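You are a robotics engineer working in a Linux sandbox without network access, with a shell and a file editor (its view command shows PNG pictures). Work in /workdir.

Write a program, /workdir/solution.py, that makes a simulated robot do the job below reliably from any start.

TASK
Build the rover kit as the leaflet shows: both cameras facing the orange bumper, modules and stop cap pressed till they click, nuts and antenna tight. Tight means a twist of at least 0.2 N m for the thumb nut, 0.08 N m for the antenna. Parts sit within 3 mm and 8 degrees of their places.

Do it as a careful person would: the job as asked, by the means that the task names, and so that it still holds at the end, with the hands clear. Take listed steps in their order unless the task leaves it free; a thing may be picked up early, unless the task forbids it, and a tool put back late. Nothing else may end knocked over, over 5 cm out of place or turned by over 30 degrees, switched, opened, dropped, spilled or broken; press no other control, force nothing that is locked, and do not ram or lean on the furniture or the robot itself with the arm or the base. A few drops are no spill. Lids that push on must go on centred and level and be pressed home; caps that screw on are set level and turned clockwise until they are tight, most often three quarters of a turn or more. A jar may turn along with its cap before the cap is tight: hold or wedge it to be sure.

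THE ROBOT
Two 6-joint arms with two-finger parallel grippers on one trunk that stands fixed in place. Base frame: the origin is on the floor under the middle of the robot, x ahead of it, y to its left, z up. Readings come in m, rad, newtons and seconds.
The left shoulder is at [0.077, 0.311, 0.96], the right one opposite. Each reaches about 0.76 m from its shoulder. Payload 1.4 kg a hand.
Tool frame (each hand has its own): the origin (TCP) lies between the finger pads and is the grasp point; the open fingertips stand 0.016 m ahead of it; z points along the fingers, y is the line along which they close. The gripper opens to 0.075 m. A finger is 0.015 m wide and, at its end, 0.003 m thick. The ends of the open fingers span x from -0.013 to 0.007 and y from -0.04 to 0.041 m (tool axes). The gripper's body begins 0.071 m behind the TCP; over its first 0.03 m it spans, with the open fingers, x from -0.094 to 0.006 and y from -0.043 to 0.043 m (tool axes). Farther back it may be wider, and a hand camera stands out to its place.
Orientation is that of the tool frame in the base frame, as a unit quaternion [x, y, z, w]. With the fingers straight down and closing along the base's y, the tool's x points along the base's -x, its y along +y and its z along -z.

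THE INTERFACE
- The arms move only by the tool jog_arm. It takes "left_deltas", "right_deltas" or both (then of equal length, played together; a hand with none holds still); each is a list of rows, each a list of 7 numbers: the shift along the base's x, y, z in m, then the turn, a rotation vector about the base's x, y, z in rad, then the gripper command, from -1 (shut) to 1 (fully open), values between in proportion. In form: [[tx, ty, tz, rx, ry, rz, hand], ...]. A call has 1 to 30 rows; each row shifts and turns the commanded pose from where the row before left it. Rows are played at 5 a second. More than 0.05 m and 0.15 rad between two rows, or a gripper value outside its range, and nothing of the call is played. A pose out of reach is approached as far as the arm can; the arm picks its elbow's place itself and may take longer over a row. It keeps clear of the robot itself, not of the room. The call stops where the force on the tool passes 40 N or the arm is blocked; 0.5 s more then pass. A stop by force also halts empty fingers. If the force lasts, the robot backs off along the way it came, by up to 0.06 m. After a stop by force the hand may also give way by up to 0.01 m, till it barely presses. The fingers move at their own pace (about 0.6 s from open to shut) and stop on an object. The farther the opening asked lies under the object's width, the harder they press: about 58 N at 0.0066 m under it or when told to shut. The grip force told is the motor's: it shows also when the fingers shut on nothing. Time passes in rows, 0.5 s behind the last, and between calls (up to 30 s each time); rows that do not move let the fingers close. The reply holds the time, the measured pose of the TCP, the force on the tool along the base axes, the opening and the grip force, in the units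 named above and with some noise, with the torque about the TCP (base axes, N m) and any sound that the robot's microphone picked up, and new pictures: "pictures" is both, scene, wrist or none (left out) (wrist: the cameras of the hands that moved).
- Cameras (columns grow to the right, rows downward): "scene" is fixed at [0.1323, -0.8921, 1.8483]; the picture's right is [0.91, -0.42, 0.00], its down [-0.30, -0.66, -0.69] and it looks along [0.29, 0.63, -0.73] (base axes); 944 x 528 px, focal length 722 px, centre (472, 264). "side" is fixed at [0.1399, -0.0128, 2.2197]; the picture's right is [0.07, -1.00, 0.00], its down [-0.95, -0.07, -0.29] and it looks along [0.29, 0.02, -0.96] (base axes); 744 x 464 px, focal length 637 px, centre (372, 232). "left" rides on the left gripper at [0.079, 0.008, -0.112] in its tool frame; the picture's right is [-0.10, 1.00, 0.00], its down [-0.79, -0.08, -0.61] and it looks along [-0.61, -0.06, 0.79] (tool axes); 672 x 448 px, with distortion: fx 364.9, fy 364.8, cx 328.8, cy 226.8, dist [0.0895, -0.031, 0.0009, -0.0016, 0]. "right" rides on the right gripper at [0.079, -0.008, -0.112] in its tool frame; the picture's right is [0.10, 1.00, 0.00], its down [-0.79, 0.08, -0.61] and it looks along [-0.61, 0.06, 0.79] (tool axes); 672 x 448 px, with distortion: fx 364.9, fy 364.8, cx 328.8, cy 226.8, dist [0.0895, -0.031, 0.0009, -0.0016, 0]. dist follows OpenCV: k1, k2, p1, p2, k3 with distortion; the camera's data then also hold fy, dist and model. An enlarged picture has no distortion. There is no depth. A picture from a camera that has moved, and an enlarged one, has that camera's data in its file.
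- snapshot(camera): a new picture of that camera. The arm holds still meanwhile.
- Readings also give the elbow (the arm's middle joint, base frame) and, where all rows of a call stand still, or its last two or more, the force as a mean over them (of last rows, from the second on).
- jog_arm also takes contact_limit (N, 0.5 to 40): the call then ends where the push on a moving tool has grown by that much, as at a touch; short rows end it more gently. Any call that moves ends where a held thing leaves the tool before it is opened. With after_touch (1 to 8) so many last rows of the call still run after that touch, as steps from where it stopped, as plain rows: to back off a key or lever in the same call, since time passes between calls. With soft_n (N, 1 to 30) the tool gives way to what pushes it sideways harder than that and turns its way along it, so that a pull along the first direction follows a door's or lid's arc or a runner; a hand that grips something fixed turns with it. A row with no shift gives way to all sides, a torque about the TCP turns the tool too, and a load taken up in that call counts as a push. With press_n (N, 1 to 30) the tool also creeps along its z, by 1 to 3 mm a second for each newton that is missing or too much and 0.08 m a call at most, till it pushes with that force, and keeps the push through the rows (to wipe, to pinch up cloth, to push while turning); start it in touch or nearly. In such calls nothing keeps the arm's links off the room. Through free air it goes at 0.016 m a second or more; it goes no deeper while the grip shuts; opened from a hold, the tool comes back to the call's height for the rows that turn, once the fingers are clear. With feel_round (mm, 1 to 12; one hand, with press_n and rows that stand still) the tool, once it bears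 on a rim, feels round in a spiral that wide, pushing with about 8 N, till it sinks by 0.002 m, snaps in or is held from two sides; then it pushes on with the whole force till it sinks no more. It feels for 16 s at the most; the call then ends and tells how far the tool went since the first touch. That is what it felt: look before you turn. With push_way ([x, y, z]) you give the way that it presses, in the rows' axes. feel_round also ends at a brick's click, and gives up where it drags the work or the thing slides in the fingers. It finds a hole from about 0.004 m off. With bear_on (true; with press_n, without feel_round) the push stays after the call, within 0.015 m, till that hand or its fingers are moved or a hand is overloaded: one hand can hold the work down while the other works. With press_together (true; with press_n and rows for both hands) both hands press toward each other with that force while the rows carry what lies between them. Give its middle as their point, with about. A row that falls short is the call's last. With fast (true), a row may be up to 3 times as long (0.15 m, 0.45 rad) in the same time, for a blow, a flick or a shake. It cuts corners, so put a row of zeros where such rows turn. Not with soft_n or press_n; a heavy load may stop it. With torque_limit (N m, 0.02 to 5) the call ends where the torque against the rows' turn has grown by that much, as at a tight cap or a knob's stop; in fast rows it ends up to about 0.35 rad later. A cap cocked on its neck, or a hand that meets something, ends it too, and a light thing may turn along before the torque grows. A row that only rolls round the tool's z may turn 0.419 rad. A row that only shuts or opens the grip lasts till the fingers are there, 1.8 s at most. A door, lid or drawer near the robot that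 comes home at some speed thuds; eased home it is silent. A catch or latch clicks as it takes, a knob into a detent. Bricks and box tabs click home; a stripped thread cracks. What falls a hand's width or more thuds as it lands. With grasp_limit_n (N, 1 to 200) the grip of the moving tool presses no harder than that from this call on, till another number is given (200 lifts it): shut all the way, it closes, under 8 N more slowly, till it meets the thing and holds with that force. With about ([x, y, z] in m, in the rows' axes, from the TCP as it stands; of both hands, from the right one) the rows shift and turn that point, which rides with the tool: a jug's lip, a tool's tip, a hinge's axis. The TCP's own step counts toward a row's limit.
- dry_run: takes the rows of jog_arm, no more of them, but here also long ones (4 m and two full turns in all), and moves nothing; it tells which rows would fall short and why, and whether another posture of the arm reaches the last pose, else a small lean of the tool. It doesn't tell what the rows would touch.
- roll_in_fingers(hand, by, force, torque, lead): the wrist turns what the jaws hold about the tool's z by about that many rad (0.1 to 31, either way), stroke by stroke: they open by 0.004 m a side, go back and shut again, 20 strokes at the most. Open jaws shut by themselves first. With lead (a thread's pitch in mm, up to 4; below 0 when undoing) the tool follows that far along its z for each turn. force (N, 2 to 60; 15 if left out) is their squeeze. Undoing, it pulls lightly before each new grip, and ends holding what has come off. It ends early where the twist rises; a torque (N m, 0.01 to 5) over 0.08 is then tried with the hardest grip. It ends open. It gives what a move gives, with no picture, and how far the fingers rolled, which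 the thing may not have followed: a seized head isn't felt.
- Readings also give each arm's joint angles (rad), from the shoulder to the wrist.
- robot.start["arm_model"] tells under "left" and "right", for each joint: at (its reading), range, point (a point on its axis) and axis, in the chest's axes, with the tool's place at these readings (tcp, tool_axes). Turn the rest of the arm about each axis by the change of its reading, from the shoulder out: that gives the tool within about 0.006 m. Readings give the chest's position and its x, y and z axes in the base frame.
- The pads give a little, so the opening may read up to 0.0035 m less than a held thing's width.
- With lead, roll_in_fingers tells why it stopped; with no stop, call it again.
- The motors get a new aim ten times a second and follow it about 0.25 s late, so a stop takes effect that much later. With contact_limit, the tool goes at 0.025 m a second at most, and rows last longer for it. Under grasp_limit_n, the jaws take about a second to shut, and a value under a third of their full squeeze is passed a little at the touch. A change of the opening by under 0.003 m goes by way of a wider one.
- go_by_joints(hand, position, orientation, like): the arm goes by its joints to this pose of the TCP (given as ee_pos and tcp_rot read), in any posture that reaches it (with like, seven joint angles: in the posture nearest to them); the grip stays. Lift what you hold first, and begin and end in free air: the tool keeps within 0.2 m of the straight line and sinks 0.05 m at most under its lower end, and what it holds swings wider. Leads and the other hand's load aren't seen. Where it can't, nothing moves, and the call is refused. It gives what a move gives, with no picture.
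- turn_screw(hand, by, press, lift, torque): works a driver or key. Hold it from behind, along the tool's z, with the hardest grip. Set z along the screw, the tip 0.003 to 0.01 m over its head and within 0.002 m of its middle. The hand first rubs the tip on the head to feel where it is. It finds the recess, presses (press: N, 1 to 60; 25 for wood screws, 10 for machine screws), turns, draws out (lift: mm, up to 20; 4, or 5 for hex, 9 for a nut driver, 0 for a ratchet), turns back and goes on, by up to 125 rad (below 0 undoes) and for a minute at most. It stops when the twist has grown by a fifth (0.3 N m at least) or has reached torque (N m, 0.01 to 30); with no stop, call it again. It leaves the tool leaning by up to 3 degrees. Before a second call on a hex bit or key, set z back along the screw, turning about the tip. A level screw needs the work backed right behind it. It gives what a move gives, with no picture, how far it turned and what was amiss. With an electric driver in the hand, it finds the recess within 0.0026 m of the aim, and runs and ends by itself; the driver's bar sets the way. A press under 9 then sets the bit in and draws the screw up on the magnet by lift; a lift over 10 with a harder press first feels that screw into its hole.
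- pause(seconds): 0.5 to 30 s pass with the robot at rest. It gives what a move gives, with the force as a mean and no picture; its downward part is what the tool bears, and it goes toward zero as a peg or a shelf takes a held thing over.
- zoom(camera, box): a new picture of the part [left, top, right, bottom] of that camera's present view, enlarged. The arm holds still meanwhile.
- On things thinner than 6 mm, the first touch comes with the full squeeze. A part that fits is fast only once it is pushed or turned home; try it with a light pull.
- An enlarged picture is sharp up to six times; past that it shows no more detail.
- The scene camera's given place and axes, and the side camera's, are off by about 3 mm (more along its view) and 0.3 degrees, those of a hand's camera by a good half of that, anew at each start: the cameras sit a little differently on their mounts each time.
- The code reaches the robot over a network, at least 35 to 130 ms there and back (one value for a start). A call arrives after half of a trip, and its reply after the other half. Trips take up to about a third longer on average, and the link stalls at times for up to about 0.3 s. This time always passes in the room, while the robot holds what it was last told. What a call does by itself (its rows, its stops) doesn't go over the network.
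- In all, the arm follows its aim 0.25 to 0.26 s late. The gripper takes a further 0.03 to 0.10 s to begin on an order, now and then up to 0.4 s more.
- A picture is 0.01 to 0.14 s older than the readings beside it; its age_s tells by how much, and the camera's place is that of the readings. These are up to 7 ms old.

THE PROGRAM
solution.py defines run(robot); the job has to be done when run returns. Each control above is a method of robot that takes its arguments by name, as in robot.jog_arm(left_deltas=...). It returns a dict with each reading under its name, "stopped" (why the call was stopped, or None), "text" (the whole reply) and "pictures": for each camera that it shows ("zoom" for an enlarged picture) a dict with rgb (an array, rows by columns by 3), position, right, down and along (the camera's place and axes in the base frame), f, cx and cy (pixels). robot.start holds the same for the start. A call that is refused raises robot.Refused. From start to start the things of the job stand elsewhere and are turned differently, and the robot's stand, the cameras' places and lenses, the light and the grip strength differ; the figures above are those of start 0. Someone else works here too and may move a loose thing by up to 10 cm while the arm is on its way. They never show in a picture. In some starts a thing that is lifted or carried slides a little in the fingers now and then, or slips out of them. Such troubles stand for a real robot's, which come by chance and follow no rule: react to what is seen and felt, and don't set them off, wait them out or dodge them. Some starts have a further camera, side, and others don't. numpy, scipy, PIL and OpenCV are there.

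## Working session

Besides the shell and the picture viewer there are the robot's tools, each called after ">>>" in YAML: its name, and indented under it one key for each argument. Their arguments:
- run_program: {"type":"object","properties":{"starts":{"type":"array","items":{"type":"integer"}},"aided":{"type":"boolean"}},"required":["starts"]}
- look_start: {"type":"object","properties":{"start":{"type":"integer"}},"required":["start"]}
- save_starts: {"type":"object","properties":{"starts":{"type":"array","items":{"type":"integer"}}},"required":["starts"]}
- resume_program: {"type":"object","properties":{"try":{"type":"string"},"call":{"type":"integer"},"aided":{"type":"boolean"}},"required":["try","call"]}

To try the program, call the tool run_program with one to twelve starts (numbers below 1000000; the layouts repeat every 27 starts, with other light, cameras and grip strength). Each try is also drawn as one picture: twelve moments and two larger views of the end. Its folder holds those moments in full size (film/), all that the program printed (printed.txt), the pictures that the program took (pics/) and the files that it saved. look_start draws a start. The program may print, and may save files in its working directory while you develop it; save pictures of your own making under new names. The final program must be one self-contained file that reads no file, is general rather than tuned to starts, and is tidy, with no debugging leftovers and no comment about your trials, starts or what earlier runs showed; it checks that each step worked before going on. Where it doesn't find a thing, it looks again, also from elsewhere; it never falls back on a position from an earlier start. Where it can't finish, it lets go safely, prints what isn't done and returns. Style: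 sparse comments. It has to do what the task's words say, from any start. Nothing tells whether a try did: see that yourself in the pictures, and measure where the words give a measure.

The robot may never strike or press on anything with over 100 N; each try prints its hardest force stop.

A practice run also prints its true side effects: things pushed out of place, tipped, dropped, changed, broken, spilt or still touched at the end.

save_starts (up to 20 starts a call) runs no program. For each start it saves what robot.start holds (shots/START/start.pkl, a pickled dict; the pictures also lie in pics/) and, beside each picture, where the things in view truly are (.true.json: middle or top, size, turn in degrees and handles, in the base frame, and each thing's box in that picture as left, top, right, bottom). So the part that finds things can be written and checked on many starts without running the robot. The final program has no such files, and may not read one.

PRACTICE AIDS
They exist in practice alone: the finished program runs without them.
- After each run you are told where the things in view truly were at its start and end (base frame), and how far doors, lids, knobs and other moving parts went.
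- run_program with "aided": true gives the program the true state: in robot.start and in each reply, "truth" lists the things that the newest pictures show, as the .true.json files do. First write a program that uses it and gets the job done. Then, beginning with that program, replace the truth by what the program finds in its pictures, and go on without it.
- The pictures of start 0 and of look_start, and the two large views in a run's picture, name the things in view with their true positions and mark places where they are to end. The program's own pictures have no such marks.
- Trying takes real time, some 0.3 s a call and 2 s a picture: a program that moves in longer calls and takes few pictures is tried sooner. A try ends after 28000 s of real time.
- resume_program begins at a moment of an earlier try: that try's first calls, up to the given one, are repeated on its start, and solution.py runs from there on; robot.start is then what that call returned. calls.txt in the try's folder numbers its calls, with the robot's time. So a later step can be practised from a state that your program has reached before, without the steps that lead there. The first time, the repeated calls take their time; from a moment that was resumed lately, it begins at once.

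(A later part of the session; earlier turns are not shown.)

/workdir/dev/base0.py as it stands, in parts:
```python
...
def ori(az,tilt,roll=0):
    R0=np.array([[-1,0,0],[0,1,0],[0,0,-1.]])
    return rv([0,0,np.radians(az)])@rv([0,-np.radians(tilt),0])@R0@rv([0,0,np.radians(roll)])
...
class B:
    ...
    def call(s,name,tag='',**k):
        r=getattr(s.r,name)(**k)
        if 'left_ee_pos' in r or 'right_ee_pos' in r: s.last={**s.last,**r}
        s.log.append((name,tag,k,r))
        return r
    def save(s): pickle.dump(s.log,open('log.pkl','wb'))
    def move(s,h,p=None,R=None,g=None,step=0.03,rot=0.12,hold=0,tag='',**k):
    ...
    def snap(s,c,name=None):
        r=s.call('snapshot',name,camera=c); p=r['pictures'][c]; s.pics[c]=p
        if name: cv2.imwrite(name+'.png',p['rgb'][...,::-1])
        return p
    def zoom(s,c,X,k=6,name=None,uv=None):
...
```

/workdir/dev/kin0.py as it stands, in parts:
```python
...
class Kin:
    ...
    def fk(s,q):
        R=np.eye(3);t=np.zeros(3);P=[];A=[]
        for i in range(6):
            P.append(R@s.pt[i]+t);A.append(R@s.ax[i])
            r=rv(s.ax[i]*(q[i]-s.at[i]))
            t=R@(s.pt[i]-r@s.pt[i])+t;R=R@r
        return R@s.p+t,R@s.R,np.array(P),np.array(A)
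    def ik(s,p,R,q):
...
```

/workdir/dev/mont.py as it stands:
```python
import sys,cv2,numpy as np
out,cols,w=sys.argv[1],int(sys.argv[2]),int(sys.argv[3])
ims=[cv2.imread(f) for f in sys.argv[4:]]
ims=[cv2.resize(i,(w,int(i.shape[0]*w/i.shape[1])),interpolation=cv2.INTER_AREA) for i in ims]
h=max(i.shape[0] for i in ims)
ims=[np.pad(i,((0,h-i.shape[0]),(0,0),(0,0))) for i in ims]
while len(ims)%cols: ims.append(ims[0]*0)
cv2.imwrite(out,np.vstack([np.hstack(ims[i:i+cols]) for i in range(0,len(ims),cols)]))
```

View /tmp/m.png

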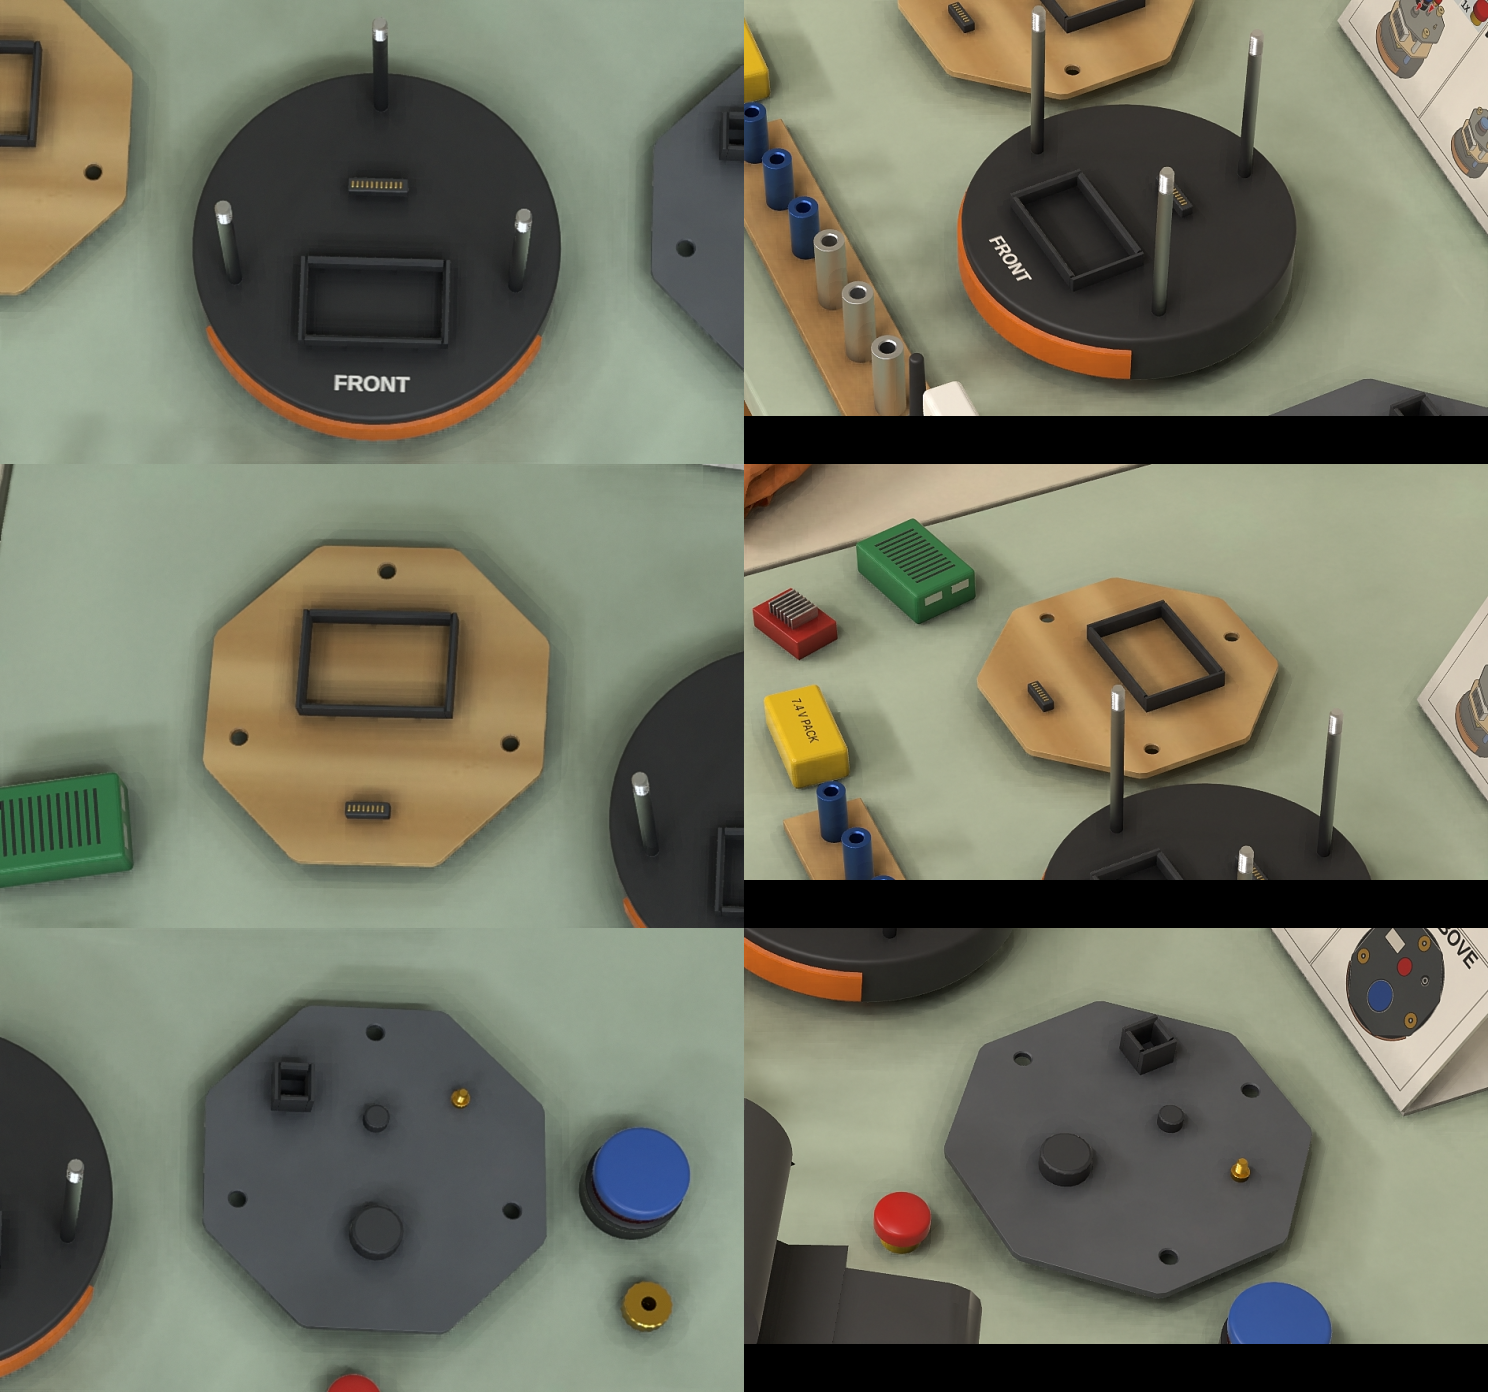

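```bash
cd /workdir/dev && cat > e2.py <<'EOF'
def run(robot):
    b=B(robot)
    P=np.array([0.611,0.109,0.85]); az=np.degrees(np.arctan2(P[1]-0.3,P[0]-0.06)); u=np.array([np.cos(np.radians(az)),np.sin(np.radians(az)),0])
    b.move('left',P-0.08*u+[0,0,0.08],ori(az,35),tag='a')
    b.move('left',P-0.05*u,ori(az,35),hold=2,tag='a')
    b.snap('left','l_a')
    b.move('left',P+0.004*u,hold=2,tag='b',contact_limit=12)
    b.snap('left','l_b')
    b.move('left',g=-1,hold=4,tag='c')
    b.snap('left','l_c')
    b.zoom('scene',P,4.5,'s_c')
    for i in range(6):
        r=b.move('left',P+0.004*u-0.005*(i+1)*u,hold=2,tag='pull')
        if r['stopped']: break
    b.snap('left','l_d')
    b.zoom('scene',P,4.5,'s_d')
    b.move('left',g=1,hold=4,tag='e')
    b.move('left',P-0.1*u+[0,0,0.08],tag='f')
    b.save()
EOF
cat base0.py e2.py > ../solution.py
```

```text
(no output)
```

>>> run_program:
  starts: [0]

```text
start 0: the program ran to its end; ended at 22 s after 18 calls; force stops 0; side effects: none; picture: runs/005_start0/film.png
truly, at the start (base frame, m): rover base middle [0.635, 0.035, 0.82], turned -88.0 degrees; short spacer middle [0.468, 0.217, 0.766], turned -91.0 degrees; long spacer middle [0.466, 0.083, 0.773], turned -91.0 degrees; short spacer middle [0.467, 0.173, 0.766], turned -91.0 degrees; long spacer middle [0.465, 0.038, 0.773], turned -91.0 degrees; short spacer middle [0.466, 0.128, 0.766], turned -91.0 degrees; long spacer middle [0.464, -0.007, 0.773], turned -91.0 degrees; plywood deck middle [0.694, 0.268, 0.764], turned -87.0 degrees; top deck middle [0.677, -0.204, 0.767], turned -89.0 degrees; rover battery middle [0.482, 0.305, 0.753], turned -94.0 degrees; rover computer middle [0.611, 0.434, 0.753], turned -78.0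 degrees; camera mast middle [0.462, -0.105, 0.799], turned -91.0 degrees; motor driver middle [0.517, 0.421, 0.752], turned -72.0 degrees; stereo camera middle [0.451, -0.23, 0.753], turned -113.0 degrees; thumb nut middle [0.466, -0.328, 0.748], turned 163.0 degrees; thumb nut middle [0.514, -0.376, 0.748], turned -170.0 degrees
truly, at the end (base frame, m): rover base middle [0.633, 0.039, 0.82], turned -85.0 degrees; short spacer middle [0.468, 0.217, 0.766], turned -91.0 degrees; long spacer middle [0.466, 0.083, 0.773], turned -91.0 degrees; short spacer middle [0.467, 0.173, 0.766], turned -91.0 degrees; long spacer middle [0.465, 0.038, 0.773], turned -91.0 degrees; short spacer middle [0.466, 0.128, 0.766], turned -91.0 degrees; long spacer middle [0.464, -0.007, 0.773], turned -91.0 degrees; plywood deck middle [0.694, 0.268, 0.764], turned -87.0 degrees; top deck middle [0.677, -0.204, 0.767], turned -89.0 degrees; rover battery middle [0.482, 0.305, 0.753], turned -94.0 degrees; rover computer middle [0.611, 0.434, 0.753], turned -78.0 degrees; camera mast middle [0.462, -0.105, 0.799], turned -91.0 degrees; motor driver middle [0.517, 0.421, 0.752], turned -72.0 degrees; stereo camera middle [0.451, -0.23, 0.753], turned -113.0 degrees; thumb nut middle [0.466, -0.328, 0.748], turned 163.0 degrees; thumb nut middle [0.514, -0.376, 0.748], turned -170.0 degrees
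a t 3.6 err [-1.5125  1.7982  0.2   ] [ 0.   0.2 -0.3] F [-4.7, 2.9, -1.0] w 0.0751 None
a t 5.2 err [-1.2578  0.5239  2.    ] [ 0.   0.2 -0.3] F [-1.0, -0.2, -0.3] w 0.0751 None
b t 8.4 err [1.0206 1.2101 2.5   ] [-0.2 -0.4 -0.3] F [-3.2, 0.6, -0.3] w 0.0751 None
c t 10.5 err [-0.5794 -2.2899  2.3   ] [-0.6 -0.1 -0.2] F [-2.1, 0.3, -0.7] w 0.0077 None
pull t 12.0 err [ 3.9448 -3.9275  2.5   ] [-0.8 -0.7 -0.3] F [3.0, -2.7, 0.4] w 0.0077 None
pull t 13.1 err [ 8.3691 -5.6651  2.7   ] [-1.  -1.8 -0.2] F [4.3, -2.8, 0.7] w 0.0077 None
pull t 14.3 err [12.7933 -7.3028  3.1   ] [-1.2 -2.7 -0.2] F [5.9, -3.0, 0.4] w 0.0077 None
pull t 15.4 err [17.2175 -8.8404  3.3   ] [-1.6 -3.8 -0.2] F [7.5, -4.2, -0.5] w 0.0076 None
pull t 16.8 err [20.3417 -9.578   3.3   ] [-1.6 -4.4  0. ] F [6.7, -3.5, -0.5] w 0.0077 None
pull t 18.0 err [22.3659 -9.8156  3.3   ] [-1.7 -4.8  0.2] F [6.9, -3.3, -0.2] w 0.0077 None
e t 20.1 err [ 3.8659 -2.0156 -2.9   ] [-0.3 -0.6 -0. ] F [0.4, -1.0, -1.4] w 0.0745 None
f t 21.5 err [ 2.9843 -1.0523 -0.8   ] [-0.2 -0.2  0. ] F [2.2, 0.0, -1.6] w 0.0745 None
```

```bash
cd /workdir/dev && sed -n '/^class Kin/,/^def ori/p' kin0.py | head -n -1 > kin1.py && cat > e3.py <<'EOF'
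def run(robot):
    b=B(robot)
    K={h:Kin(robot.start['arm_model'][h],np.array(robot.start['chest position'])) for h in('left','right')}
    J=[0,1,3,4,5,6]
    b.move('left',[0.56,0.16,0.97],ori(-20,40),hold=2,tag='a')
    b.move('right',[0.45,-0.3,0.86],ori(0,10),hold=2,tag='a')
    q={h:K[h].ik(*b.cmd[h],np.array(b.last[h+'_joint angles'])[J])[0] for h in K}
    for d in [0.004]*6+[-0.004]*12+[0.002]*10+[0]*2+[-0.001]*8+[0.02,-0.02,0.03,-0.03]:
        k={}
        for h in K:
            q[h]=q[h]+d*np.array([0.6,0.6,0.6,1.5,1.5,2])
            p,R,_,_=K[h].fk(q[h]); p0,R0=b.cmd[h]
            k[h+'_deltas']=[list(map(float,np.r_[p-p0,Rot.from_matrix(R@R0.T).as_rotvec(),1]))]
            b.cmd[h]=(p,R)
        r=b.call('jog_arm',('fr',{h:q[h].copy() for h in K}),**k)
    for h,s in (('left',1),('right',-1)):
        o='right' if h=='left' else 'left'
        b.move(o,[0.3,-0.42*s,1.0],ori(0,0))
        for x,y,z,az,t,ro in [(0.35,0.35,0.98,0,0,0),(0.45,0.3,0.9,0,10,0),(0.45,0.3,0.9,0,10,40),(0.45,0.3,0.9,0,10,-40),(0.42,0.15,0.92,-25,10,0),(0.40,0.05,0.96,-35,5,0),(0.40,0.05,0.96,0,15,0),
              (0.5,0.1,0.95,-25,25,0),(0.55,0.1,0.94,-25,35,0),(0.55,0.1,0.94,5,35,0),(0.55,0.14,0.94,-55,35,0),(0.55,0.25,0.88,-10,30,0),(0.55,0.35,0.85,-10,25,0),(0.5,0.3,0.9,-70,25,0),(0.35,0.25,0.86,-10,15,0)]:
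            b.move(h,[x,y*s+0.03,z],ori(az*s,t,ro),tag='cal',hold=1)
            b.snap(h)
        b.move(h,[0.3,0.42*s,1.0],ori(0,0))
    for n,P in [('a',[0.64,0.04,0.8]),('b',[0.68,0.27,0.76]),('c',[0.68,-0.22,0.76]),('d',[0.52,0.37,0.76]),('e',[0.47,0.05,0.78]),('f',[0.5,-0.25,0.76])]:
        b.zoom('scene',P,4.5); b.zoom('side',P,4.5)
    b.log.append(('start','',{},robot.start))
    b.save()
EOF
cat base0.py kin1.py e3.py | sed "s/^        print(tag.*//" > ../solution.py
```

```text
(no output)
```

>>> run_program:
  starts: [0,3,7]

```text
start 0: the program ran to its end; ended at 112 s after 120 calls; force stops 0; side effects: none; picture: runs/006_start0/film.png
truly, at the start (base frame, m): rover base middle [0.635, 0.035, 0.82], turned -88.0 degrees; short spacer middle [0.468, 0.217, 0.766], turned -91.0 degrees; long spacer middle [0.466, 0.083, 0.773], turned -91.0 degrees; short spacer middle [0.467, 0.173, 0.766], turned -91.0 degrees; long spacer middle [0.465, 0.038, 0.773], turned -91.0 degrees; short spacer middle [0.466, 0.128, 0.766], turned -91.0 degrees; long spacer middle [0.464, -0.007, 0.773], turned -91.0 degrees; plywood deck middle [0.694, 0.268, 0.764], turned -87.0 degrees; top deck middle [0.677, -0.204, 0.767], turned -89.0 degrees; rover battery middle [0.482, 0.305, 0.753], turned -94.0 degrees; rover computer middle [0.611, 0.434, 0.753], turned -78.0 degrees; camera mast middle [0.462, -0.105, 0.799], turned -91.0 degrees; motor driver middle [0.517, 0.421, 0.752], turned -72.0 degrees; stereo camera middle [0.451, -0.23, 0.753], turned -113.0 degrees; thumb nut middle [0.466, -0.328, 0.748], turned 163.0 degrees; thumb nut middle [0.514, -0.376, 0.748], turned -170.0 degrees
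truly, at the end (base frame, m): rover base middle [0.635, 0.035, 0.82], turned -88.0 degrees; short spacer middle [0.468, 0.217, 0.766], turned -91.0 degrees; long spacer middle [0.466, 0.083, 0.773], turned -91.0 degrees; short spacer middle [0.467, 0.173, 0.766], turned -91.0 degrees; long spacer middle [0.465, 0.038, 0.773], turned -91.0 degrees; short spacer middle [0.466, 0.128, 0.766], turned -91.0 degrees; long spacer middle [0.464, -0.007, 0.773], turned -91.0 degrees; plywood deck middle [0.694, 0.268, 0.764], turned -87.0 degrees; top deck middle [0.677, -0.204, 0.767], turned -89.0 degrees; rover battery middle [0.482, 0.305, 0.753], turned -94.0 degrees; rover computer middle [0.611, 0.434, 0.753], turned -78.0 degrees; camera mast middle [0.462, -0.105, 0.799], turned -91.0 degrees; motor driver middle [0.517, 0.421, 0.752], turned -72.0 degrees; stereo camera middle [0.451, -0.23, 0.753], turned -113.0 degrees; thumb nut middle [0.466, -0.328, 0.748], turned 163.0 degrees; thumb nut middle [0.514, -0.376, 0.748], turned -170.0 degrees

start 3: the program ran to its end; ended at 121 s after 120 calls; force stops 0; side effects: none; picture: runs/006_start3/film.png
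truly, at the start (base frame, m): rover base middle [0.625, 0.051, 0.82], turned -93.0 degrees; short spacer middle [0.467, 0.232, 0.766], turned -89.0 degrees; long spacer middle [0.47, 0.097, 0.773], turned -89.0 degrees; short spacer middle [0.468, 0.187, 0.766], turned -89.0 degrees; long spacer middle [0.471, 0.052, 0.773], turned -89.0 degrees; short spacer middle [0.469, 0.142, 0.766], turned -89.0 degrees; long spacer middle [0.472, 0.007, 0.773], turned -89.0 degrees; plywood deck middle [0.653, 0.268, 0.764], turned -89.0 degrees; top deck middle [0.665, -0.175, 0.767], turned -87.0 degrees; rover battery middle [0.457, 0.317, 0.753], turned -103.0 degrees; rover computer middle [0.63, 0.423, 0.753], turned -74.0 degrees; camera mast middle [0.475, -0.091, 0.799], turned -89.0 degrees; motor driver middle [0.489, 0.416, 0.752], turned -75.0 degrees; stereo camera middle [0.442, -0.197, 0.753], turned -85.0 degrees; thumb nut middle [0.45, -0.287, 0.748], turned 143.0 degrees; thumb nut middle [0.538, -0.323, 0.748], turned -168.0 degrees
truly, at the end (base frame, m): rover base middle [0.625, 0.051, 0.82], turned -93.0 degrees; short spacer middle [0.467, 0.232, 0.766], turned -89.0 degrees; long spacer middle [0.47, 0.097, 0.773], turned -89.0 degrees; short spacer middle [0.468, 0.187, 0.766], turned -89.0 degrees; long spacer middle [0.471, 0.052, 0.773], turned -89.0 degrees; short spacer middle [0.469, 0.142, 0.766], turned -89.0 degrees; long spacer middle [0.472, 0.007, 0.773], turned -89.0 degrees; plywood deck middle [0.653, 0.268, 0.764], turned -89.0 degrees; top deck middle [0.665, -0.175, 0.767], turned -87.0 degrees; rover battery middle [0.457, 0.317, 0.753], turned -103.0 degrees; rover computer middle [0.63, 0.423, 0.753], turned -74.0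 degrees; camera mast middle [0.475, -0.091, 0.799], turned -89.0 degrees; motor driver middle [0.489, 0.416, 0.752], turned -75.0 degrees; stereo camera middle [0.442, -0.197, 0.753], turned -85.0 degrees; thumb nut middle [0.45, -0.287, 0.748], turned 143.0 degrees; thumb nut middle [0.538, -0.323, 0.748], turned -168.0 degrees

start 7: the program ran to its end; ended at 111 s after 120 calls; force stops 0; side effects: none; picture: runs/006_start7/film.png
truly, at the start (base frame, m): rover base middle [0.628, 0.05, 0.82], turned -88.0 degrees; short spacer middle [0.459, 0.208, 0.766], turned -89.0 degrees; long spacer middle [0.462, 0.074, 0.773], turned -89.0 degrees; short spacer middle [0.46, 0.163, 0.766], turned -89.0 degrees; long spacer middle [0.463, 0.029, 0.773], turned -89.0 degrees; short spacer middle [0.461, 0.119, 0.766], turned -89.0 degrees; long spacer middle [0.463, -0.016, 0.773], turned -89.0 degrees; plywood deck middle [0.668, 0.268, 0.764], turned -94.0 degrees; top deck middle [0.669, -0.18, 0.767], turned -100.0 degrees; rover battery middle [0.5, 0.301, 0.753], turned -74.0 degrees; rover computer middle [0.662, 0.432, 0.753], turned -111.0 degrees; camera mast middle [0.465, -0.114, 0.799], turned -89.0 degrees; motor driver middle [0.555, 0.434, 0.752], turned -63.0 degrees; stereo camera middle [0.473, -0.207, 0.753], turned -105.0 degrees; thumb nut middle [0.432, -0.307, 0.748], turned 179.0 degrees; thumb nut middle [0.665, -0.329, 0.748], turned 160.0 degrees
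truly, at the end (base frame, m): rover base middle [0.628, 0.05, 0.82], turned -88.0 degrees; short spacer middle [0.459, 0.208, 0.766], turned -89.0 degrees; long spacer middle [0.462, 0.074, 0.773], turned -89.0 degrees; short spacer middle [0.46, 0.163, 0.766], turned -89.0 degrees; long spacer middle [0.463, 0.029, 0.773], turned -89.0 degrees; short spacer middle [0.461, 0.119, 0.766], turned -89.0 degrees; long spacer middle [0.463, -0.016, 0.773], turned -89.0 degrees; plywood deck middle [0.668, 0.268, 0.764], turned -94.0 degrees; top deck middle [0.669, -0.18, 0.767], turned -100.0 degrees; rover battery middle [0.5, 0.301, 0.753], turned -74.0 degrees; rover computer middle [0.662, 0.432, 0.753], turned -111.0 degrees; camera mast middle [0.465, -0.114, 0.799], turned -89.0 degrees; motor driver middle [0.555, 0.434, 0.752], turned -63.0 degrees; stereo camera middle [0.473, -0.207, 0.753], turned -105.0 degrees; thumb nut middle [0.432, -0.307, 0.748], turned 179.0 degrees; thumb nut middle [0.665, -0.329, 0.748], turned 160.0 degrees
```

```bash
cd /workdir/dev; ls ../runs; cat > an3.py <<'EOF'
import pickle,glob,sys
from kin0 import *
for run in sorted(glob.glob('../runs/00[6-8]*'))[:2]:
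  L=pickle.load(open(run+'/log.pkl','rb')); st=L[-1][3]
  K={h:Kin(st['arm_model'][h],np.array(st['chest position'])) for h in('left','right')}
  J=[0,1,3,4,5,6]
  print(run)
  for n,tag,k,r in L:
    if isinstance(tag,tuple):
        o=[]
        for h in K:
            q=K[h].ik(np.array(r[h+'_ee_pos']),Rot.from_quat(r[h+'_tcp_rot']).as_matrix(),np.array(r[h+'_joint angles'])[J])[0]
            o.append(' '.join('%5.1f'%v for v in (q-tag[1][h])*1000))
        print('%6.1f'%(tag[1]['left'][5]*1000),' | '.join(o),r['time'])
  break
EOF
python3 an3.py
```

```text
001_start0
004_start0
005_start0
006_start0
006_start3
006_start7
../runs/006_start0
 -60.0  -3.3  -8.7   4.1  -0.8  -7.4  -5.9 |  -4.6  -3.5  -6.1   3.1  -2.2  -8.5 7.8
 -52.0  -3.7  -8.1   2.1  -1.6  -6.9  -7.5 |  -6.7  -3.5  -4.1  -1.6  -9.5  -8.1 8.5
 -44.0  -0.0  -2.0  -2.9  -0.2  -2.4  -6.1 |  -4.8  -5.4   2.3  -2.9  -6.6  -8.4 9.3
 -36.0   0.7  -1.5  -3.0   1.7  -1.7  -6.2 |  -4.2  -2.4  -2.9   0.9  -3.7  -4.0 10.0
 -28.0  -0.4  -0.8  -7.4  -1.0  -1.5  -1.9 |  -6.0  -3.1  -4.8  -1.2  -3.2  -3.7 10.8
 -20.0  -0.2  -5.9   2.7  -7.7  -1.7  -4.7 |  -5.1  -4.4  -0.9  -4.2  -2.8  -4.6 11.6
 -28.0   0.5  -1.2   0.9   1.8   1.2   2.7 |  -0.2  -1.0  -1.6   1.8   5.1  -2.2 12.3
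 -36.0  -0.2   2.3  -4.9   4.2   3.2   4.3 |  -3.1   0.3   0.2  -0.8   2.6   0.8 13.1
 -44.0   0.8   4.0  -5.1   6.7   2.5   4.3 |   0.7   1.7  -2.5   3.1   6.5   2.2 13.8
 -52.0   5.2   6.4  -5.7  -0.3   9.8   2.7 |  -0.3   5.9  -3.6   8.5   3.6   1.4 14.6
 -60.0   6.4  10.5 -10.6  10.7   9.2   5.2 |   2.8   4.2   1.4   0.0   5.3   2.3 15.3
 -68.0   4.0  11.3  -8.4   5.4   7.2   4.1 |  -1.8   6.3   0.8   3.3   1.9   0.1 16.2
 -76.0   3.7  13.0  -8.4  10.2   3.6   4.4 |   1.2   4.8   0.7   1.6   3.6   5.0 16.9
 -84.0   3.6   7.0   3.1  -3.6   3.3   5.0 |   3.6   8.1  -0.4   8.2  11.1   6.9 17.7
 -92.0   5.0  10.3  -0.1   4.9   9.4   2.8 |   4.3   9.3   0.3   3.1  10.3   9.8 18.4
-100.0   4.3   9.3   3.5   2.5   7.0   6.4 |   4.3   9.5   1.3   2.9   7.0   8.4 19.2
-108.0   2.5   8.9  -0.1  -1.2   5.6   1.7 |   1.3  10.9  -0.3   4.0   5.3   7.8 20.0
-116.0   2.5  14.0  -6.0   8.0   4.8   5.4 |   2.3   7.5   1.0   1.2   3.3   3.4 20.8
-112.0   3.8  10.2  -3.5  -0.6   5.5   2.3 |   2.6   7.6  -1.1  -0.3   2.4  -1.4 21.6
-108.0   2.1   7.8  -7.1   4.6   2.0  -1.9 |   2.7   5.9  -2.6   1.3   0.5   1.8 22.3
-104.0   2.6   8.9  -8.5   1.5   1.6  -0.6 |   1.1   5.3  -1.9  -2.0  -2.5  -2.6 23.1
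-100.0   2.1   6.9  -0.8  -5.6   0.4  -0.2 |   1.3   2.8   0.0  -5.1  -0.8  -1.7 24.0
 -96.0  -0.2   5.0  -3.1  -5.0  -3.6  -5.0 |   1.2   4.5  -5.6   5.3  -2.7   1.2 24.8
 -92.0   1.0   4.6  -8.6   4.6   1.4  -0.4 |   1.2   1.3  -5.7   1.2  -5.5  -1.6 25.5
 -88.0   1.0   4.6  -2.1   1.2   2.1   0.0 |  -1.2   2.4  -4.9   4.1 -10.5  -6.8 26.5
 -84.0   0.3   1.4   2.5  -8.1  -0.6  -3.9 |  -1.7   1.2  -4.5  -0.7  -6.6  -2.7 27.3
 -80.0  -2.0   0.6   1.4  -3.2  -2.6  -2.6 |  -0.6   1.5   0.6  -1.7  -4.9  -2.9 28.1
 -76.0  -1.4   2.4  -4.6   2.2   1.1  -0.5 |  -0.8  -0.9  -0.3  -3.7  -4.9   1.9 28.9
 -76.0  -1.2   2.5  -5.5   3.0   1.2  -0.4 |  -0.5  -1.1  -0.5  -3.4  -4.9   2.1 29.6
 -76.0  -1.2   2.5  -5.5   3.0   1.2  -0.4 |  -0.5  -1.1  -0.5  -3.4  -4.9   2.1 30.4
 -78.0  -0.5   3.5  -8.4   7.6   2.8   1.8 |  -0.4   0.1  -0.5   0.2  -3.5   3.6 31.1
 -80.0   0.4   3.3  -6.8   6.4   4.5   3.7 |   1.2  -1.3   1.6   0.1  -2.5  -1.3 31.9
 -82.0   0.9   1.7  -6.3   5.9   3.0   2.3 |   2.4  -0.3  -2.2   1.6   1.0   1.1 32.6
 -84.0   1.2   4.5  -9.2  11.4   3.6   2.5 |   1.9   1.1  -5.3   4.0   0.3   2.2 33.4
 -86.0  -0.6   4.2  -2.9   1.1  -0.7   1.7 |   1.7   1.7  -4.7   5.5   1.8   5.4 34.2
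 -88.0  -0.3   5.1  -3.1   3.1   0.6   3.5 |   4.4   1.3  -1.2   1.2   7.3   5.1 34.9
 -90.0   0.9   4.9  -4.0   5.2   2.0   4.1 |   2.8   3.8  -1.9   4.1   6.6   7.2 35.7
 -92.0   0.7   6.8  -5.5   3.1   0.6   4.1 |   3.8   3.6  -2.4   1.6   3.3   2.0 36.5
 -52.0  -2.3  -1.4  -4.3  -3.2   0.0  -1.9 |  -5.0  -0.1 -13.0  -0.1  -7.4  -8.5 37.2
 -92.0   3.2  10.6   3.1   1.7   2.9   3.9 |   1.7  10.6  -2.3   6.4   3.3   1.8 38.0
 -32.0  -1.2  -1.0  -4.3  -6.8  -0.8   0.6 |  -2.0   1.2 -12.9   2.1  -4.0  -0.7 38.7
 -92.0   6.1  16.0 -11.0   5.6   3.1   6.5 |   4.7  19.8  -8.7  13.8   7.6   0.4 39.5
```

```bash
cd /workdir/dev; cat > an3.py <<'EOF'
import pickle,glob,sys
from kin0 import *
run='../runs/006_start0'
L=pickle.load(open(run+'/log.pkl','rb')); st=L[-1][3]
K={h:Kin(st['arm_model'][h],np.array(st['chest position'])) for h in('left','right')}
J=[0,1,3,4,5,6]
h='right';p0=None
for n,tag,k,r in L:
    if isinstance(tag,tuple):
        q=np.array(r[h+'_joint angles'])[J]
        p,R,_,_=K[h].fk(tag[1][h]); pf=K[h].fk(q)[0]
        if p0 is None: p0=p;q0=tag[1][h]
        a=np.array(r[h+'_ee_pos'])
        print('%5.1f'%((tag[1][h]-q0)[0]*1000),' '.join('%4.0f'%v for v in (q-q0)*1000),'|',' '.join('%5.1f'%v for v in (p-p0)*1000),'|',' '.join('%5.1f'%v for v in (a-p0)*1000),'|',' '.join('%5.1f'%v for v in (a-pf)*1000), r[h+'_contact_force'])
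EOF
python3 an3.py
```

```text
  0.0   -4   -2   -8    5   -3   -8 |   0.0   0.0   0.0 |   1.6  -1.8   2.7 |  -0.0  -0.2   0.1 [0.4, -1.4, -0.1]
  2.4   -4   -1   -1    3   -3   -3 |  -2.5   0.3  -1.4 |  -0.4  -1.1   0.8 |  -0.1   0.3   0.2 [0.0, 0.3, 0.5]
  4.8   -0   -1    9    8    6    8 |  -5.0   0.5  -2.8 |  -4.5  -0.6  -1.4 |   0.3   0.2   0.2 [2.2, -0.6, 0.0]
  7.2    3    5    4   19   13   20 |  -7.5   0.8  -4.1 |  -6.5  -0.4  -2.6 |  -0.1  -0.1  -0.0 [-1.1, -0.2, -0.4]
  9.6    5    6    6   22   22   29 | -10.0   1.0  -5.4 |  -7.8  -0.9  -3.3 |   0.1  -0.2   0.0 [4.9, 1.4, 0.1]
 12.0    8    8   11   24   29   37 | -12.5   1.2  -6.7 | -10.7  -0.4  -5.0 |  -0.4  -0.0   0.1 [0.2, 0.8, 0.5]
  9.6    8    8    9   26   27   30 | -10.0   1.0  -5.4 |  -9.8   0.0  -4.7 |   0.3   0.3  -0.1 [0.7, -0.8, 2.1]
  7.2    5    6    8   17   20   23 |  -7.5   0.8  -4.1 |  -7.4  -0.8  -4.3 |  -0.0  -0.2  -0.5 [4.3, 1.3, -0.5]
  4.8    7    6    2   15   18   18 |  -5.0   0.5  -2.8 |  -5.1  -0.2  -2.8 |  -0.2  -0.5  -0.3 [3.5, -0.6, 0.2]
  2.4    1    8    2   12    8    8 |  -2.5   0.3  -1.4 |  -4.0  -0.4  -2.7 |   0.4   0.4   0.6 [1.5, 0.8, 0.6]
  0.0    1    5    2    0    4    2 |   0.0   0.0   0.0 |  -0.9   0.3  -1.9 |   0.3   0.7   0.4 [1.2, 0.5, 0.0]
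 -2.4   -4    3   -1   -4   -4   -8 |   2.5  -0.3   1.4 |   0.8  -1.3  -1.1 |  -0.2   0.1  -0.2 [5.9, 1.2, -1.0]
 -4.8   -4    1   -3  -13  -10  -11 |   5.0  -0.6   2.9 |   3.9  -0.5   0.9 |  -0.2   0.1   0.6 [1.4, 0.5, 0.1]
 -7.2   -4    1   -6  -11   -8  -17 |   7.5  -0.9   4.4 |   4.8  -1.0   1.4 |   0.2   0.2   0.4 [-0.2, 0.8, -0.2]
 -9.6   -5    1  -10  -20  -15  -24 |  10.0  -1.2   5.9 |   8.2  -0.8   2.3 |   0.1  -0.1   0.3 [-0.8, 0.7, 0.1]
-12.0   -7   -2  -10  -27  -24  -31 |  12.4  -1.5   7.5 |  10.4  -0.6   3.5 |   0.3  -0.3   0.3 [-4.3, -0.3, -0.9]
-14.4  -12   -4  -13  -34  -31  -41 |  14.9  -1.9   9.1 |  13.0  -1.9   4.9 |   0.0  -0.3   0.2 [-1.6, 0.2, -0.8]
-16.8  -14   -9  -15  -41  -39  -52 |  17.4  -2.2  10.7 |  16.1  -1.7   7.5 |   0.3  -0.1   0.3 [4.7, 0.9, 0.3]
-15.6  -12   -8  -15  -41  -36  -53 |  16.1  -2.1   9.9 |  15.9  -1.5   7.2 |   0.2  -0.2   0.4 [1.5, -0.3, -0.1]
-14.4  -12   -8  -17  -35  -36  -46 |  14.9  -1.9   9.1 |  14.9  -0.8   7.4 |  -0.0   0.2   0.1 [-0.5, -0.7, -0.9]
-13.2  -12   -8  -13  -37  -38  -46 |  13.7  -1.7   8.3 |  14.3  -1.0   6.7 |   0.2  -0.3   0.4 [1.6, -0.1, -0.3]
-12.0  -11   -8  -13  -34  -31  -41 |  12.4  -1.5   7.5 |  13.4  -1.0   6.4 |   0.0   0.2   0.2 [-0.2, 0.2, 0.5]
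-10.8   -9   -8  -15  -23  -29  -36 |  11.2  -1.4   6.7 |  11.3  -0.4   6.3 |  -0.0   0.1  -0.3 [-2.0, 0.0, -0.6]
 -9.6   -9   -9  -13  -25  -31  -34 |  10.0  -1.2   5.9 |  11.4   0.1   6.8 |   0.1   0.2   0.2 [5.9, -1.0, -0.1]
 -8.4   -9   -6  -12  -20  -29  -32 |   8.7  -1.0   5.1 |   9.1  -0.1   5.4 |  -0.3   0.2   0.3 [3.3, -0.5, -0.4]
 -7.2   -9   -6  -10  -20  -25  -27 |   7.5  -0.9   4.4 |   9.0  -0.6   5.0 |   0.2   0.2   0.4 [0.9, 0.2, 0.6]
 -6.0   -7   -6   -3  -18  -18  -24 |   6.2  -0.7   3.6 |   6.3  -0.3   2.9 |   0.3   0.7  -0.0 [-5.7, -0.2, -0.8]
 -4.8   -5   -6   -5  -16  -15  -13 |   5.0  -0.6   2.9 |   6.1   0.0   3.3 |  -0.1   0.2  -0.1 [-0.6, -1.0, -0.4]
 -4.8   -5   -6   -5  -16  -15  -15 |   5.0  -0.6   2.9 |   6.1   0.1   3.4 |  -0.1   0.4  -0.0 [-0.2, -0.2, 0.3]
 -4.8   -5   -6   -5  -16  -15  -15 |   5.0  -0.6   2.9 |   6.1   0.1   3.4 |  -0.1   0.4  -0.0 [-0.1, -0.8, -0.4]
 -5.4   -5   -6   -5  -14  -15  -15 |   5.6  -0.7   3.3 |   5.7  -0.1   3.3 |   0.0   0.2  -0.1 [-2.0, -0.8, 0.9]
 -6.0   -4   -6   -5  -14  -17  -20 |   6.2  -0.7   3.6 |   5.8   0.1   3.7 |   0.1  -0.1   0.3 [-0.7, -0.7, -1.3]
 -6.6   -4   -6   -8  -14  -15  -20 |   6.8  -0.8   4.0 |   7.2   0.0   4.6 |   0.6   0.1   0.5 [4.3, -0.1, 0.0]
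 -7.2   -5   -6  -13  -13  -17  -20 |   7.5  -0.9   4.4 |   8.1  -0.1   5.2 |   0.1   0.1  -0.1 [-3.3, -0.1, -1.5]
 -7.8   -5   -6  -13  -13  -17  -20 |   8.1  -1.0   4.8 |   8.1  -0.4   5.2 |   0.1  -0.2  -0.1 [0.0, -0.7, 0.1]
 -8.4   -4   -6  -10  -21  -15  -24 |   8.7  -1.0   5.1 |   8.7  -0.3   4.9 |  -0.3   0.0   0.3 [4.4, -1.1, 0.3]
 -9.0   -5   -6  -10  -20  -17  -22 |   9.3  -1.1   5.5 |   8.6  -0.8   4.5 |  -0.2  -0.5  -0.1 [0.0, 0.6, 0.9]
 -9.6   -5   -6  -10  -23  -20  -31 |  10.0  -1.2   5.9 |  10.0  -0.2   5.1 |   0.5  -0.0   0.4 [5.7, 0.3, -0.4]
  2.4   -2    3  -10    7   -1   -1 |  -2.5   0.3  -1.4 |   1.8  -0.8   1.6 |   0.5   0.0   0.3 [-0.8, 0.1, 1.2]
 -9.6   -7    1  -13  -16  -20  -31 |  10.0  -1.2   5.9 |   8.1  -1.0   2.4 |   0.0  -0.0  -0.3 [0.0, 1.0, -0.8]
  8.4    7   10   -3   22   18   27 |  -8.7   0.9  -4.8 |  -5.1   0.8  -2.3 |   0.3   0.1   0.5 [-4.7, -1.0, 0.7]
 -9.6   -4    8  -15  -14  -17  -31 |  10.0  -1.2   5.9 |   7.5  -0.6   0.5 |  -0.1  -0.3  -0.1 [0.3, 0.1, -1.3]
```

```bash
cd /workdir/runs/006_start3; ls pics | tail -26 | grep png | tr '\n' ' '; cd pics; python3 /workdir/dev/mont.py /tmp/m.png 2 944 $(ls *zoom.png | sed -n '7p;9p;11p;5p')
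```

```text
126_right.png 129_zoom.png 130_zoom.png 131_zoom.png 132_zoom.png 133_zoom.png 134_zoom.png 135_zoom.png 136_zoom.png 137_zoom.png 138_zoom.png 139_zoom.png 140_zoom.png 
```

View /tmp/m.png

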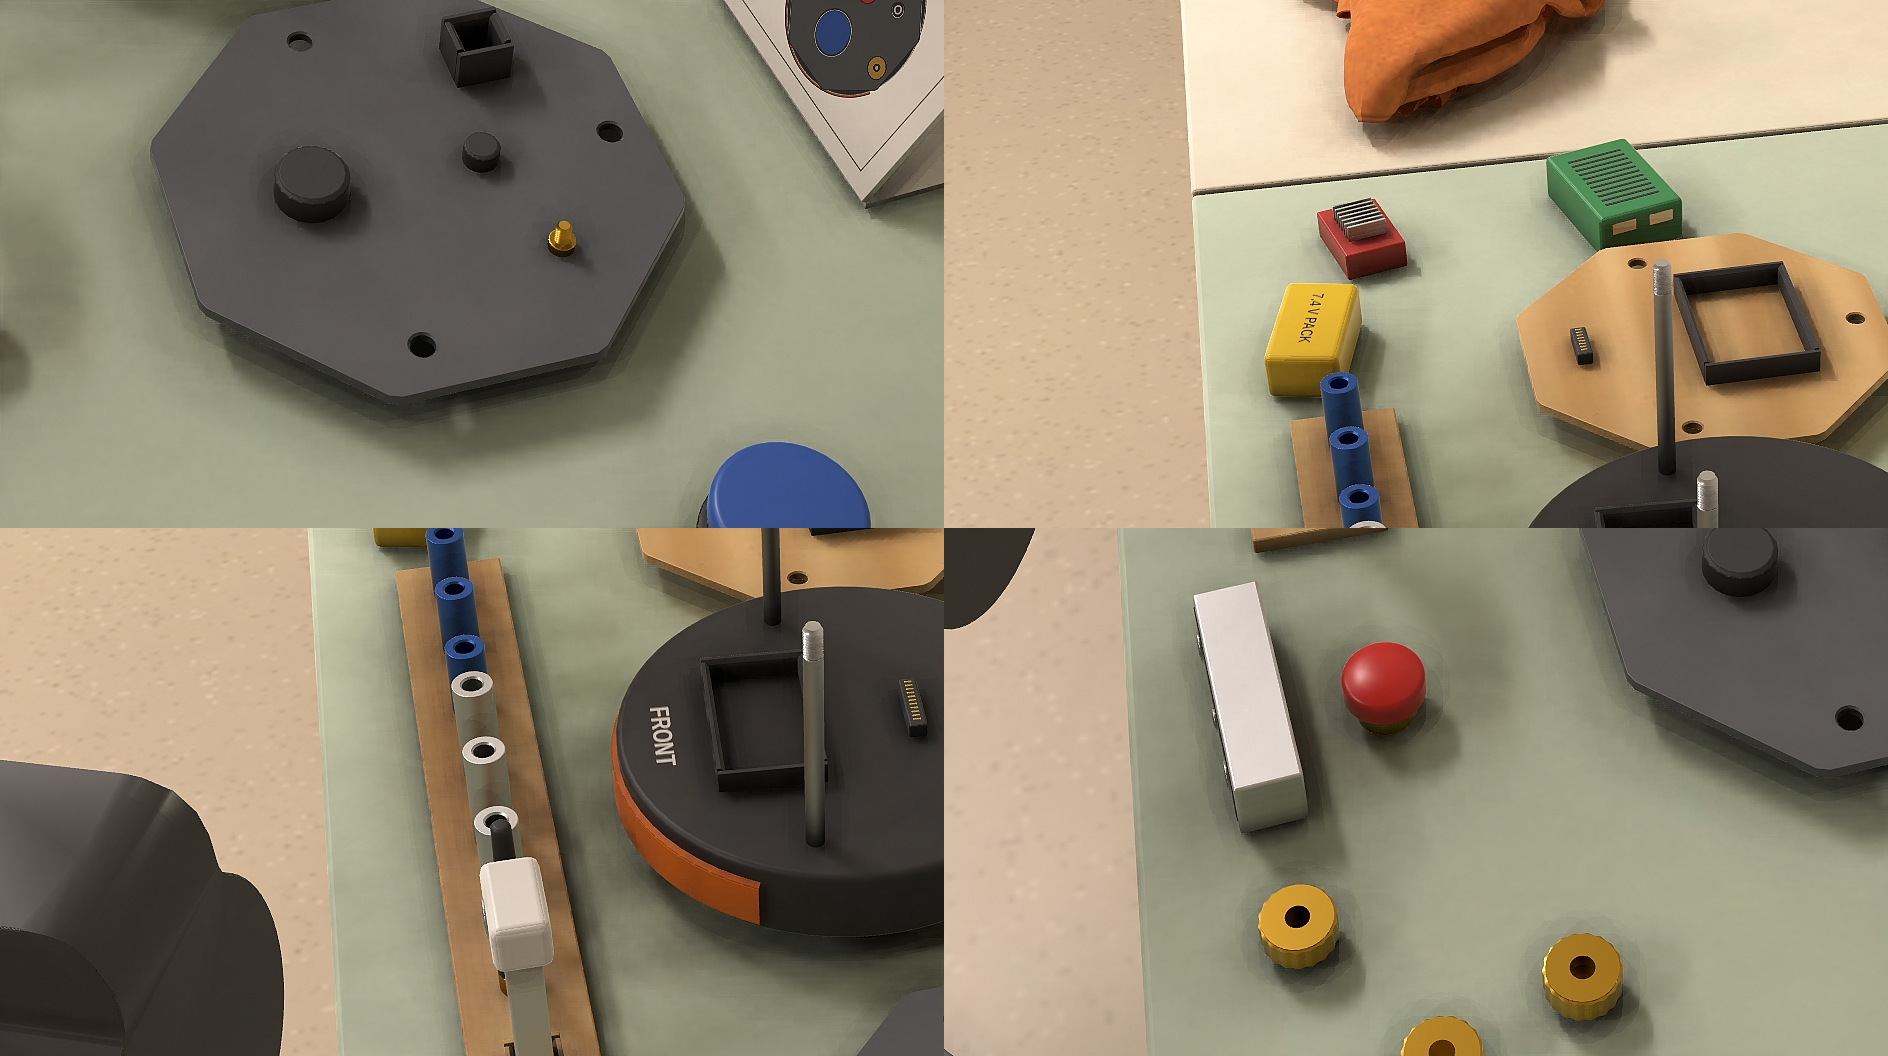

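```bash
cd /workdir/dev && cat > e4.py <<'EOF'
def run(robot):
    b=B(robot)
    b.move('right',[0.40,-0.30,0.85],ori(0,45)); b.move('right',[0.40,-0.30,0.785],hold=2)
    b.snap('right','r1')
    for i,uv in enumerate([(330,170),(200,170),(450,170)]): b.zoom('right',None,3,'r1_%d'%i,uv=uv)
    b.move('right',[0.42,-0.25,0.9]);b.move('right',[0.58,-0.30,0.9],ori(15,45)); b.move('right',[0.58,-0.30,0.79],hold=2)
    b.snap('right','r2')
    b.zoom('right',None,2,'r2_0',uv=(330,170))
    b.move('right',[0.58,-0.30,0.9]);b.move('right',[0.35,-0.25,0.9],ori(30,30))
    b.move('right',[0.40,-0.10,0.9],ori(25,40));b.move('right',[0.40,-0.10,0.84],hold=2)
    b.snap('right','r3')
    b.zoom('right',None,2,'r3_0',uv=(330,150))
    b.move('right',[0.40,-0.10,0.95]);b.move('right',[0.3,-0.4,1.0],ori(0,0))
    b.move('left',[0.42,0.40,0.85],ori(10,45)); b.move('left',[0.42,0.40,0.785],hold=2)
    b.snap('left','l1')
    b.zoom('left',None,3,'l1_0',uv=(330,170))
    b.move('left',[0.42,0.40,0.87]);b.move('left',[0.56,0.30,0.87],ori(-10,45));b.move('left',[0.56,0.30,0.785],hold=2)
    b.snap('left','l2')
    b.zoom('left',None,2,'l2_0',uv=(330,170))
    b.move('left',[0.56,0.30,0.93]);b.move('left',[0.57,0.13,0.93],ori(-20,45));b.move('left',[0.57,0.13,0.905],hold=2)
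    b.snap('left','l3')
    b.zoom('left',None,3,'l3_0',uv=(330,200))
    b.move('left',[0.4,0.3,1.0],ori(0,0))
    b.log.append(('start','',{},robot.start))
    b.save()
EOF
cat base0.py kin1.py e4.py | sed "s/^        print(tag.*//" > ../solution.py
```

```text
(no output)
```

>>> run_program:
  starts: [0]

```text
start 0: the program ran to its end; ended at 37 s after 34 calls; force stops 0; side effects: none; picture: runs/007_start0/film.png
truly, at the start (base frame, m): rover base middle [0.635, 0.035, 0.82], turned -88.0 degrees; short spacer middle [0.468, 0.217, 0.766], turned -91.0 degrees; long spacer middle [0.466, 0.083, 0.773], turned -91.0 degrees; short spacer middle [0.467, 0.173, 0.766], turned -91.0 degrees; long spacer middle [0.465, 0.038, 0.773], turned -91.0 degrees; short spacer middle [0.466, 0.128, 0.766], turned -91.0 degrees; long spacer middle [0.464, -0.007, 0.773], turned -91.0 degrees; plywood deck middle [0.694, 0.268, 0.764], turned -87.0 degrees; top deck middle [0.677, -0.204, 0.767], turned -89.0 degrees; rover battery middle [0.482, 0.305, 0.753], turned -94.0 degrees; rover computer middle [0.611, 0.434, 0.753], turned -78.0 degrees; camera mast middle [0.462, -0.105, 0.799], turned -91.0 degrees; motor driver middle [0.517, 0.421, 0.752], turned -72.0 degrees; stereo camera middle [0.451, -0.23, 0.753], turned -113.0 degrees; thumb nut middle [0.466, -0.328, 0.748], turned 163.0 degrees; thumb nut middle [0.514, -0.376, 0.748], turned -170.0 degrees
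truly, at the end (base frame, m): rover base middle [0.635, 0.035, 0.82], turned -88.0 degrees; short spacer middle [0.468, 0.217, 0.766], turned -91.0 degrees; long spacer middle [0.466, 0.083, 0.773], turned -91.0 degrees; short spacer middle [0.467, 0.173, 0.766], turned -91.0 degrees; long spacer middle [0.465, 0.038, 0.773], turned -91.0 degrees; short spacer middle [0.466, 0.128, 0.766], turned -91.0 degrees; long spacer middle [0.464, -0.007, 0.773], turned -91.0 degrees; plywood deck middle [0.694, 0.268, 0.764], turned -87.0 degrees; top deck middle [0.677, -0.204, 0.767], turned -89.0 degrees; rover battery middle [0.482, 0.305, 0.753], turned -94.0 degrees; rover computer middle [0.611, 0.434, 0.753], turned -78.0 degrees; camera mast middle [0.462, -0.105, 0.799], turned -91.0 degrees; motor driver middle [0.517, 0.421, 0.752], turned -72.0 degrees; stereo camera middle [0.451, -0.23, 0.753], turned -113.0 degrees; thumb nut middle [0.466, -0.328, 0.748], turned 163.0 degrees; thumb nut middle [0.514, -0.376, 0.748], turned -170.0 degrees
```

```bash
cd /workdir/runs/007_start0; python3 /workdir/dev/mont.py /tmp/m.png 3 672 r1.png r1_0.png r1_2.png r2.png r2_0.png r3_0.png l1_0.png l2_0.png l3_0.png
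```

```text
(no output)
```

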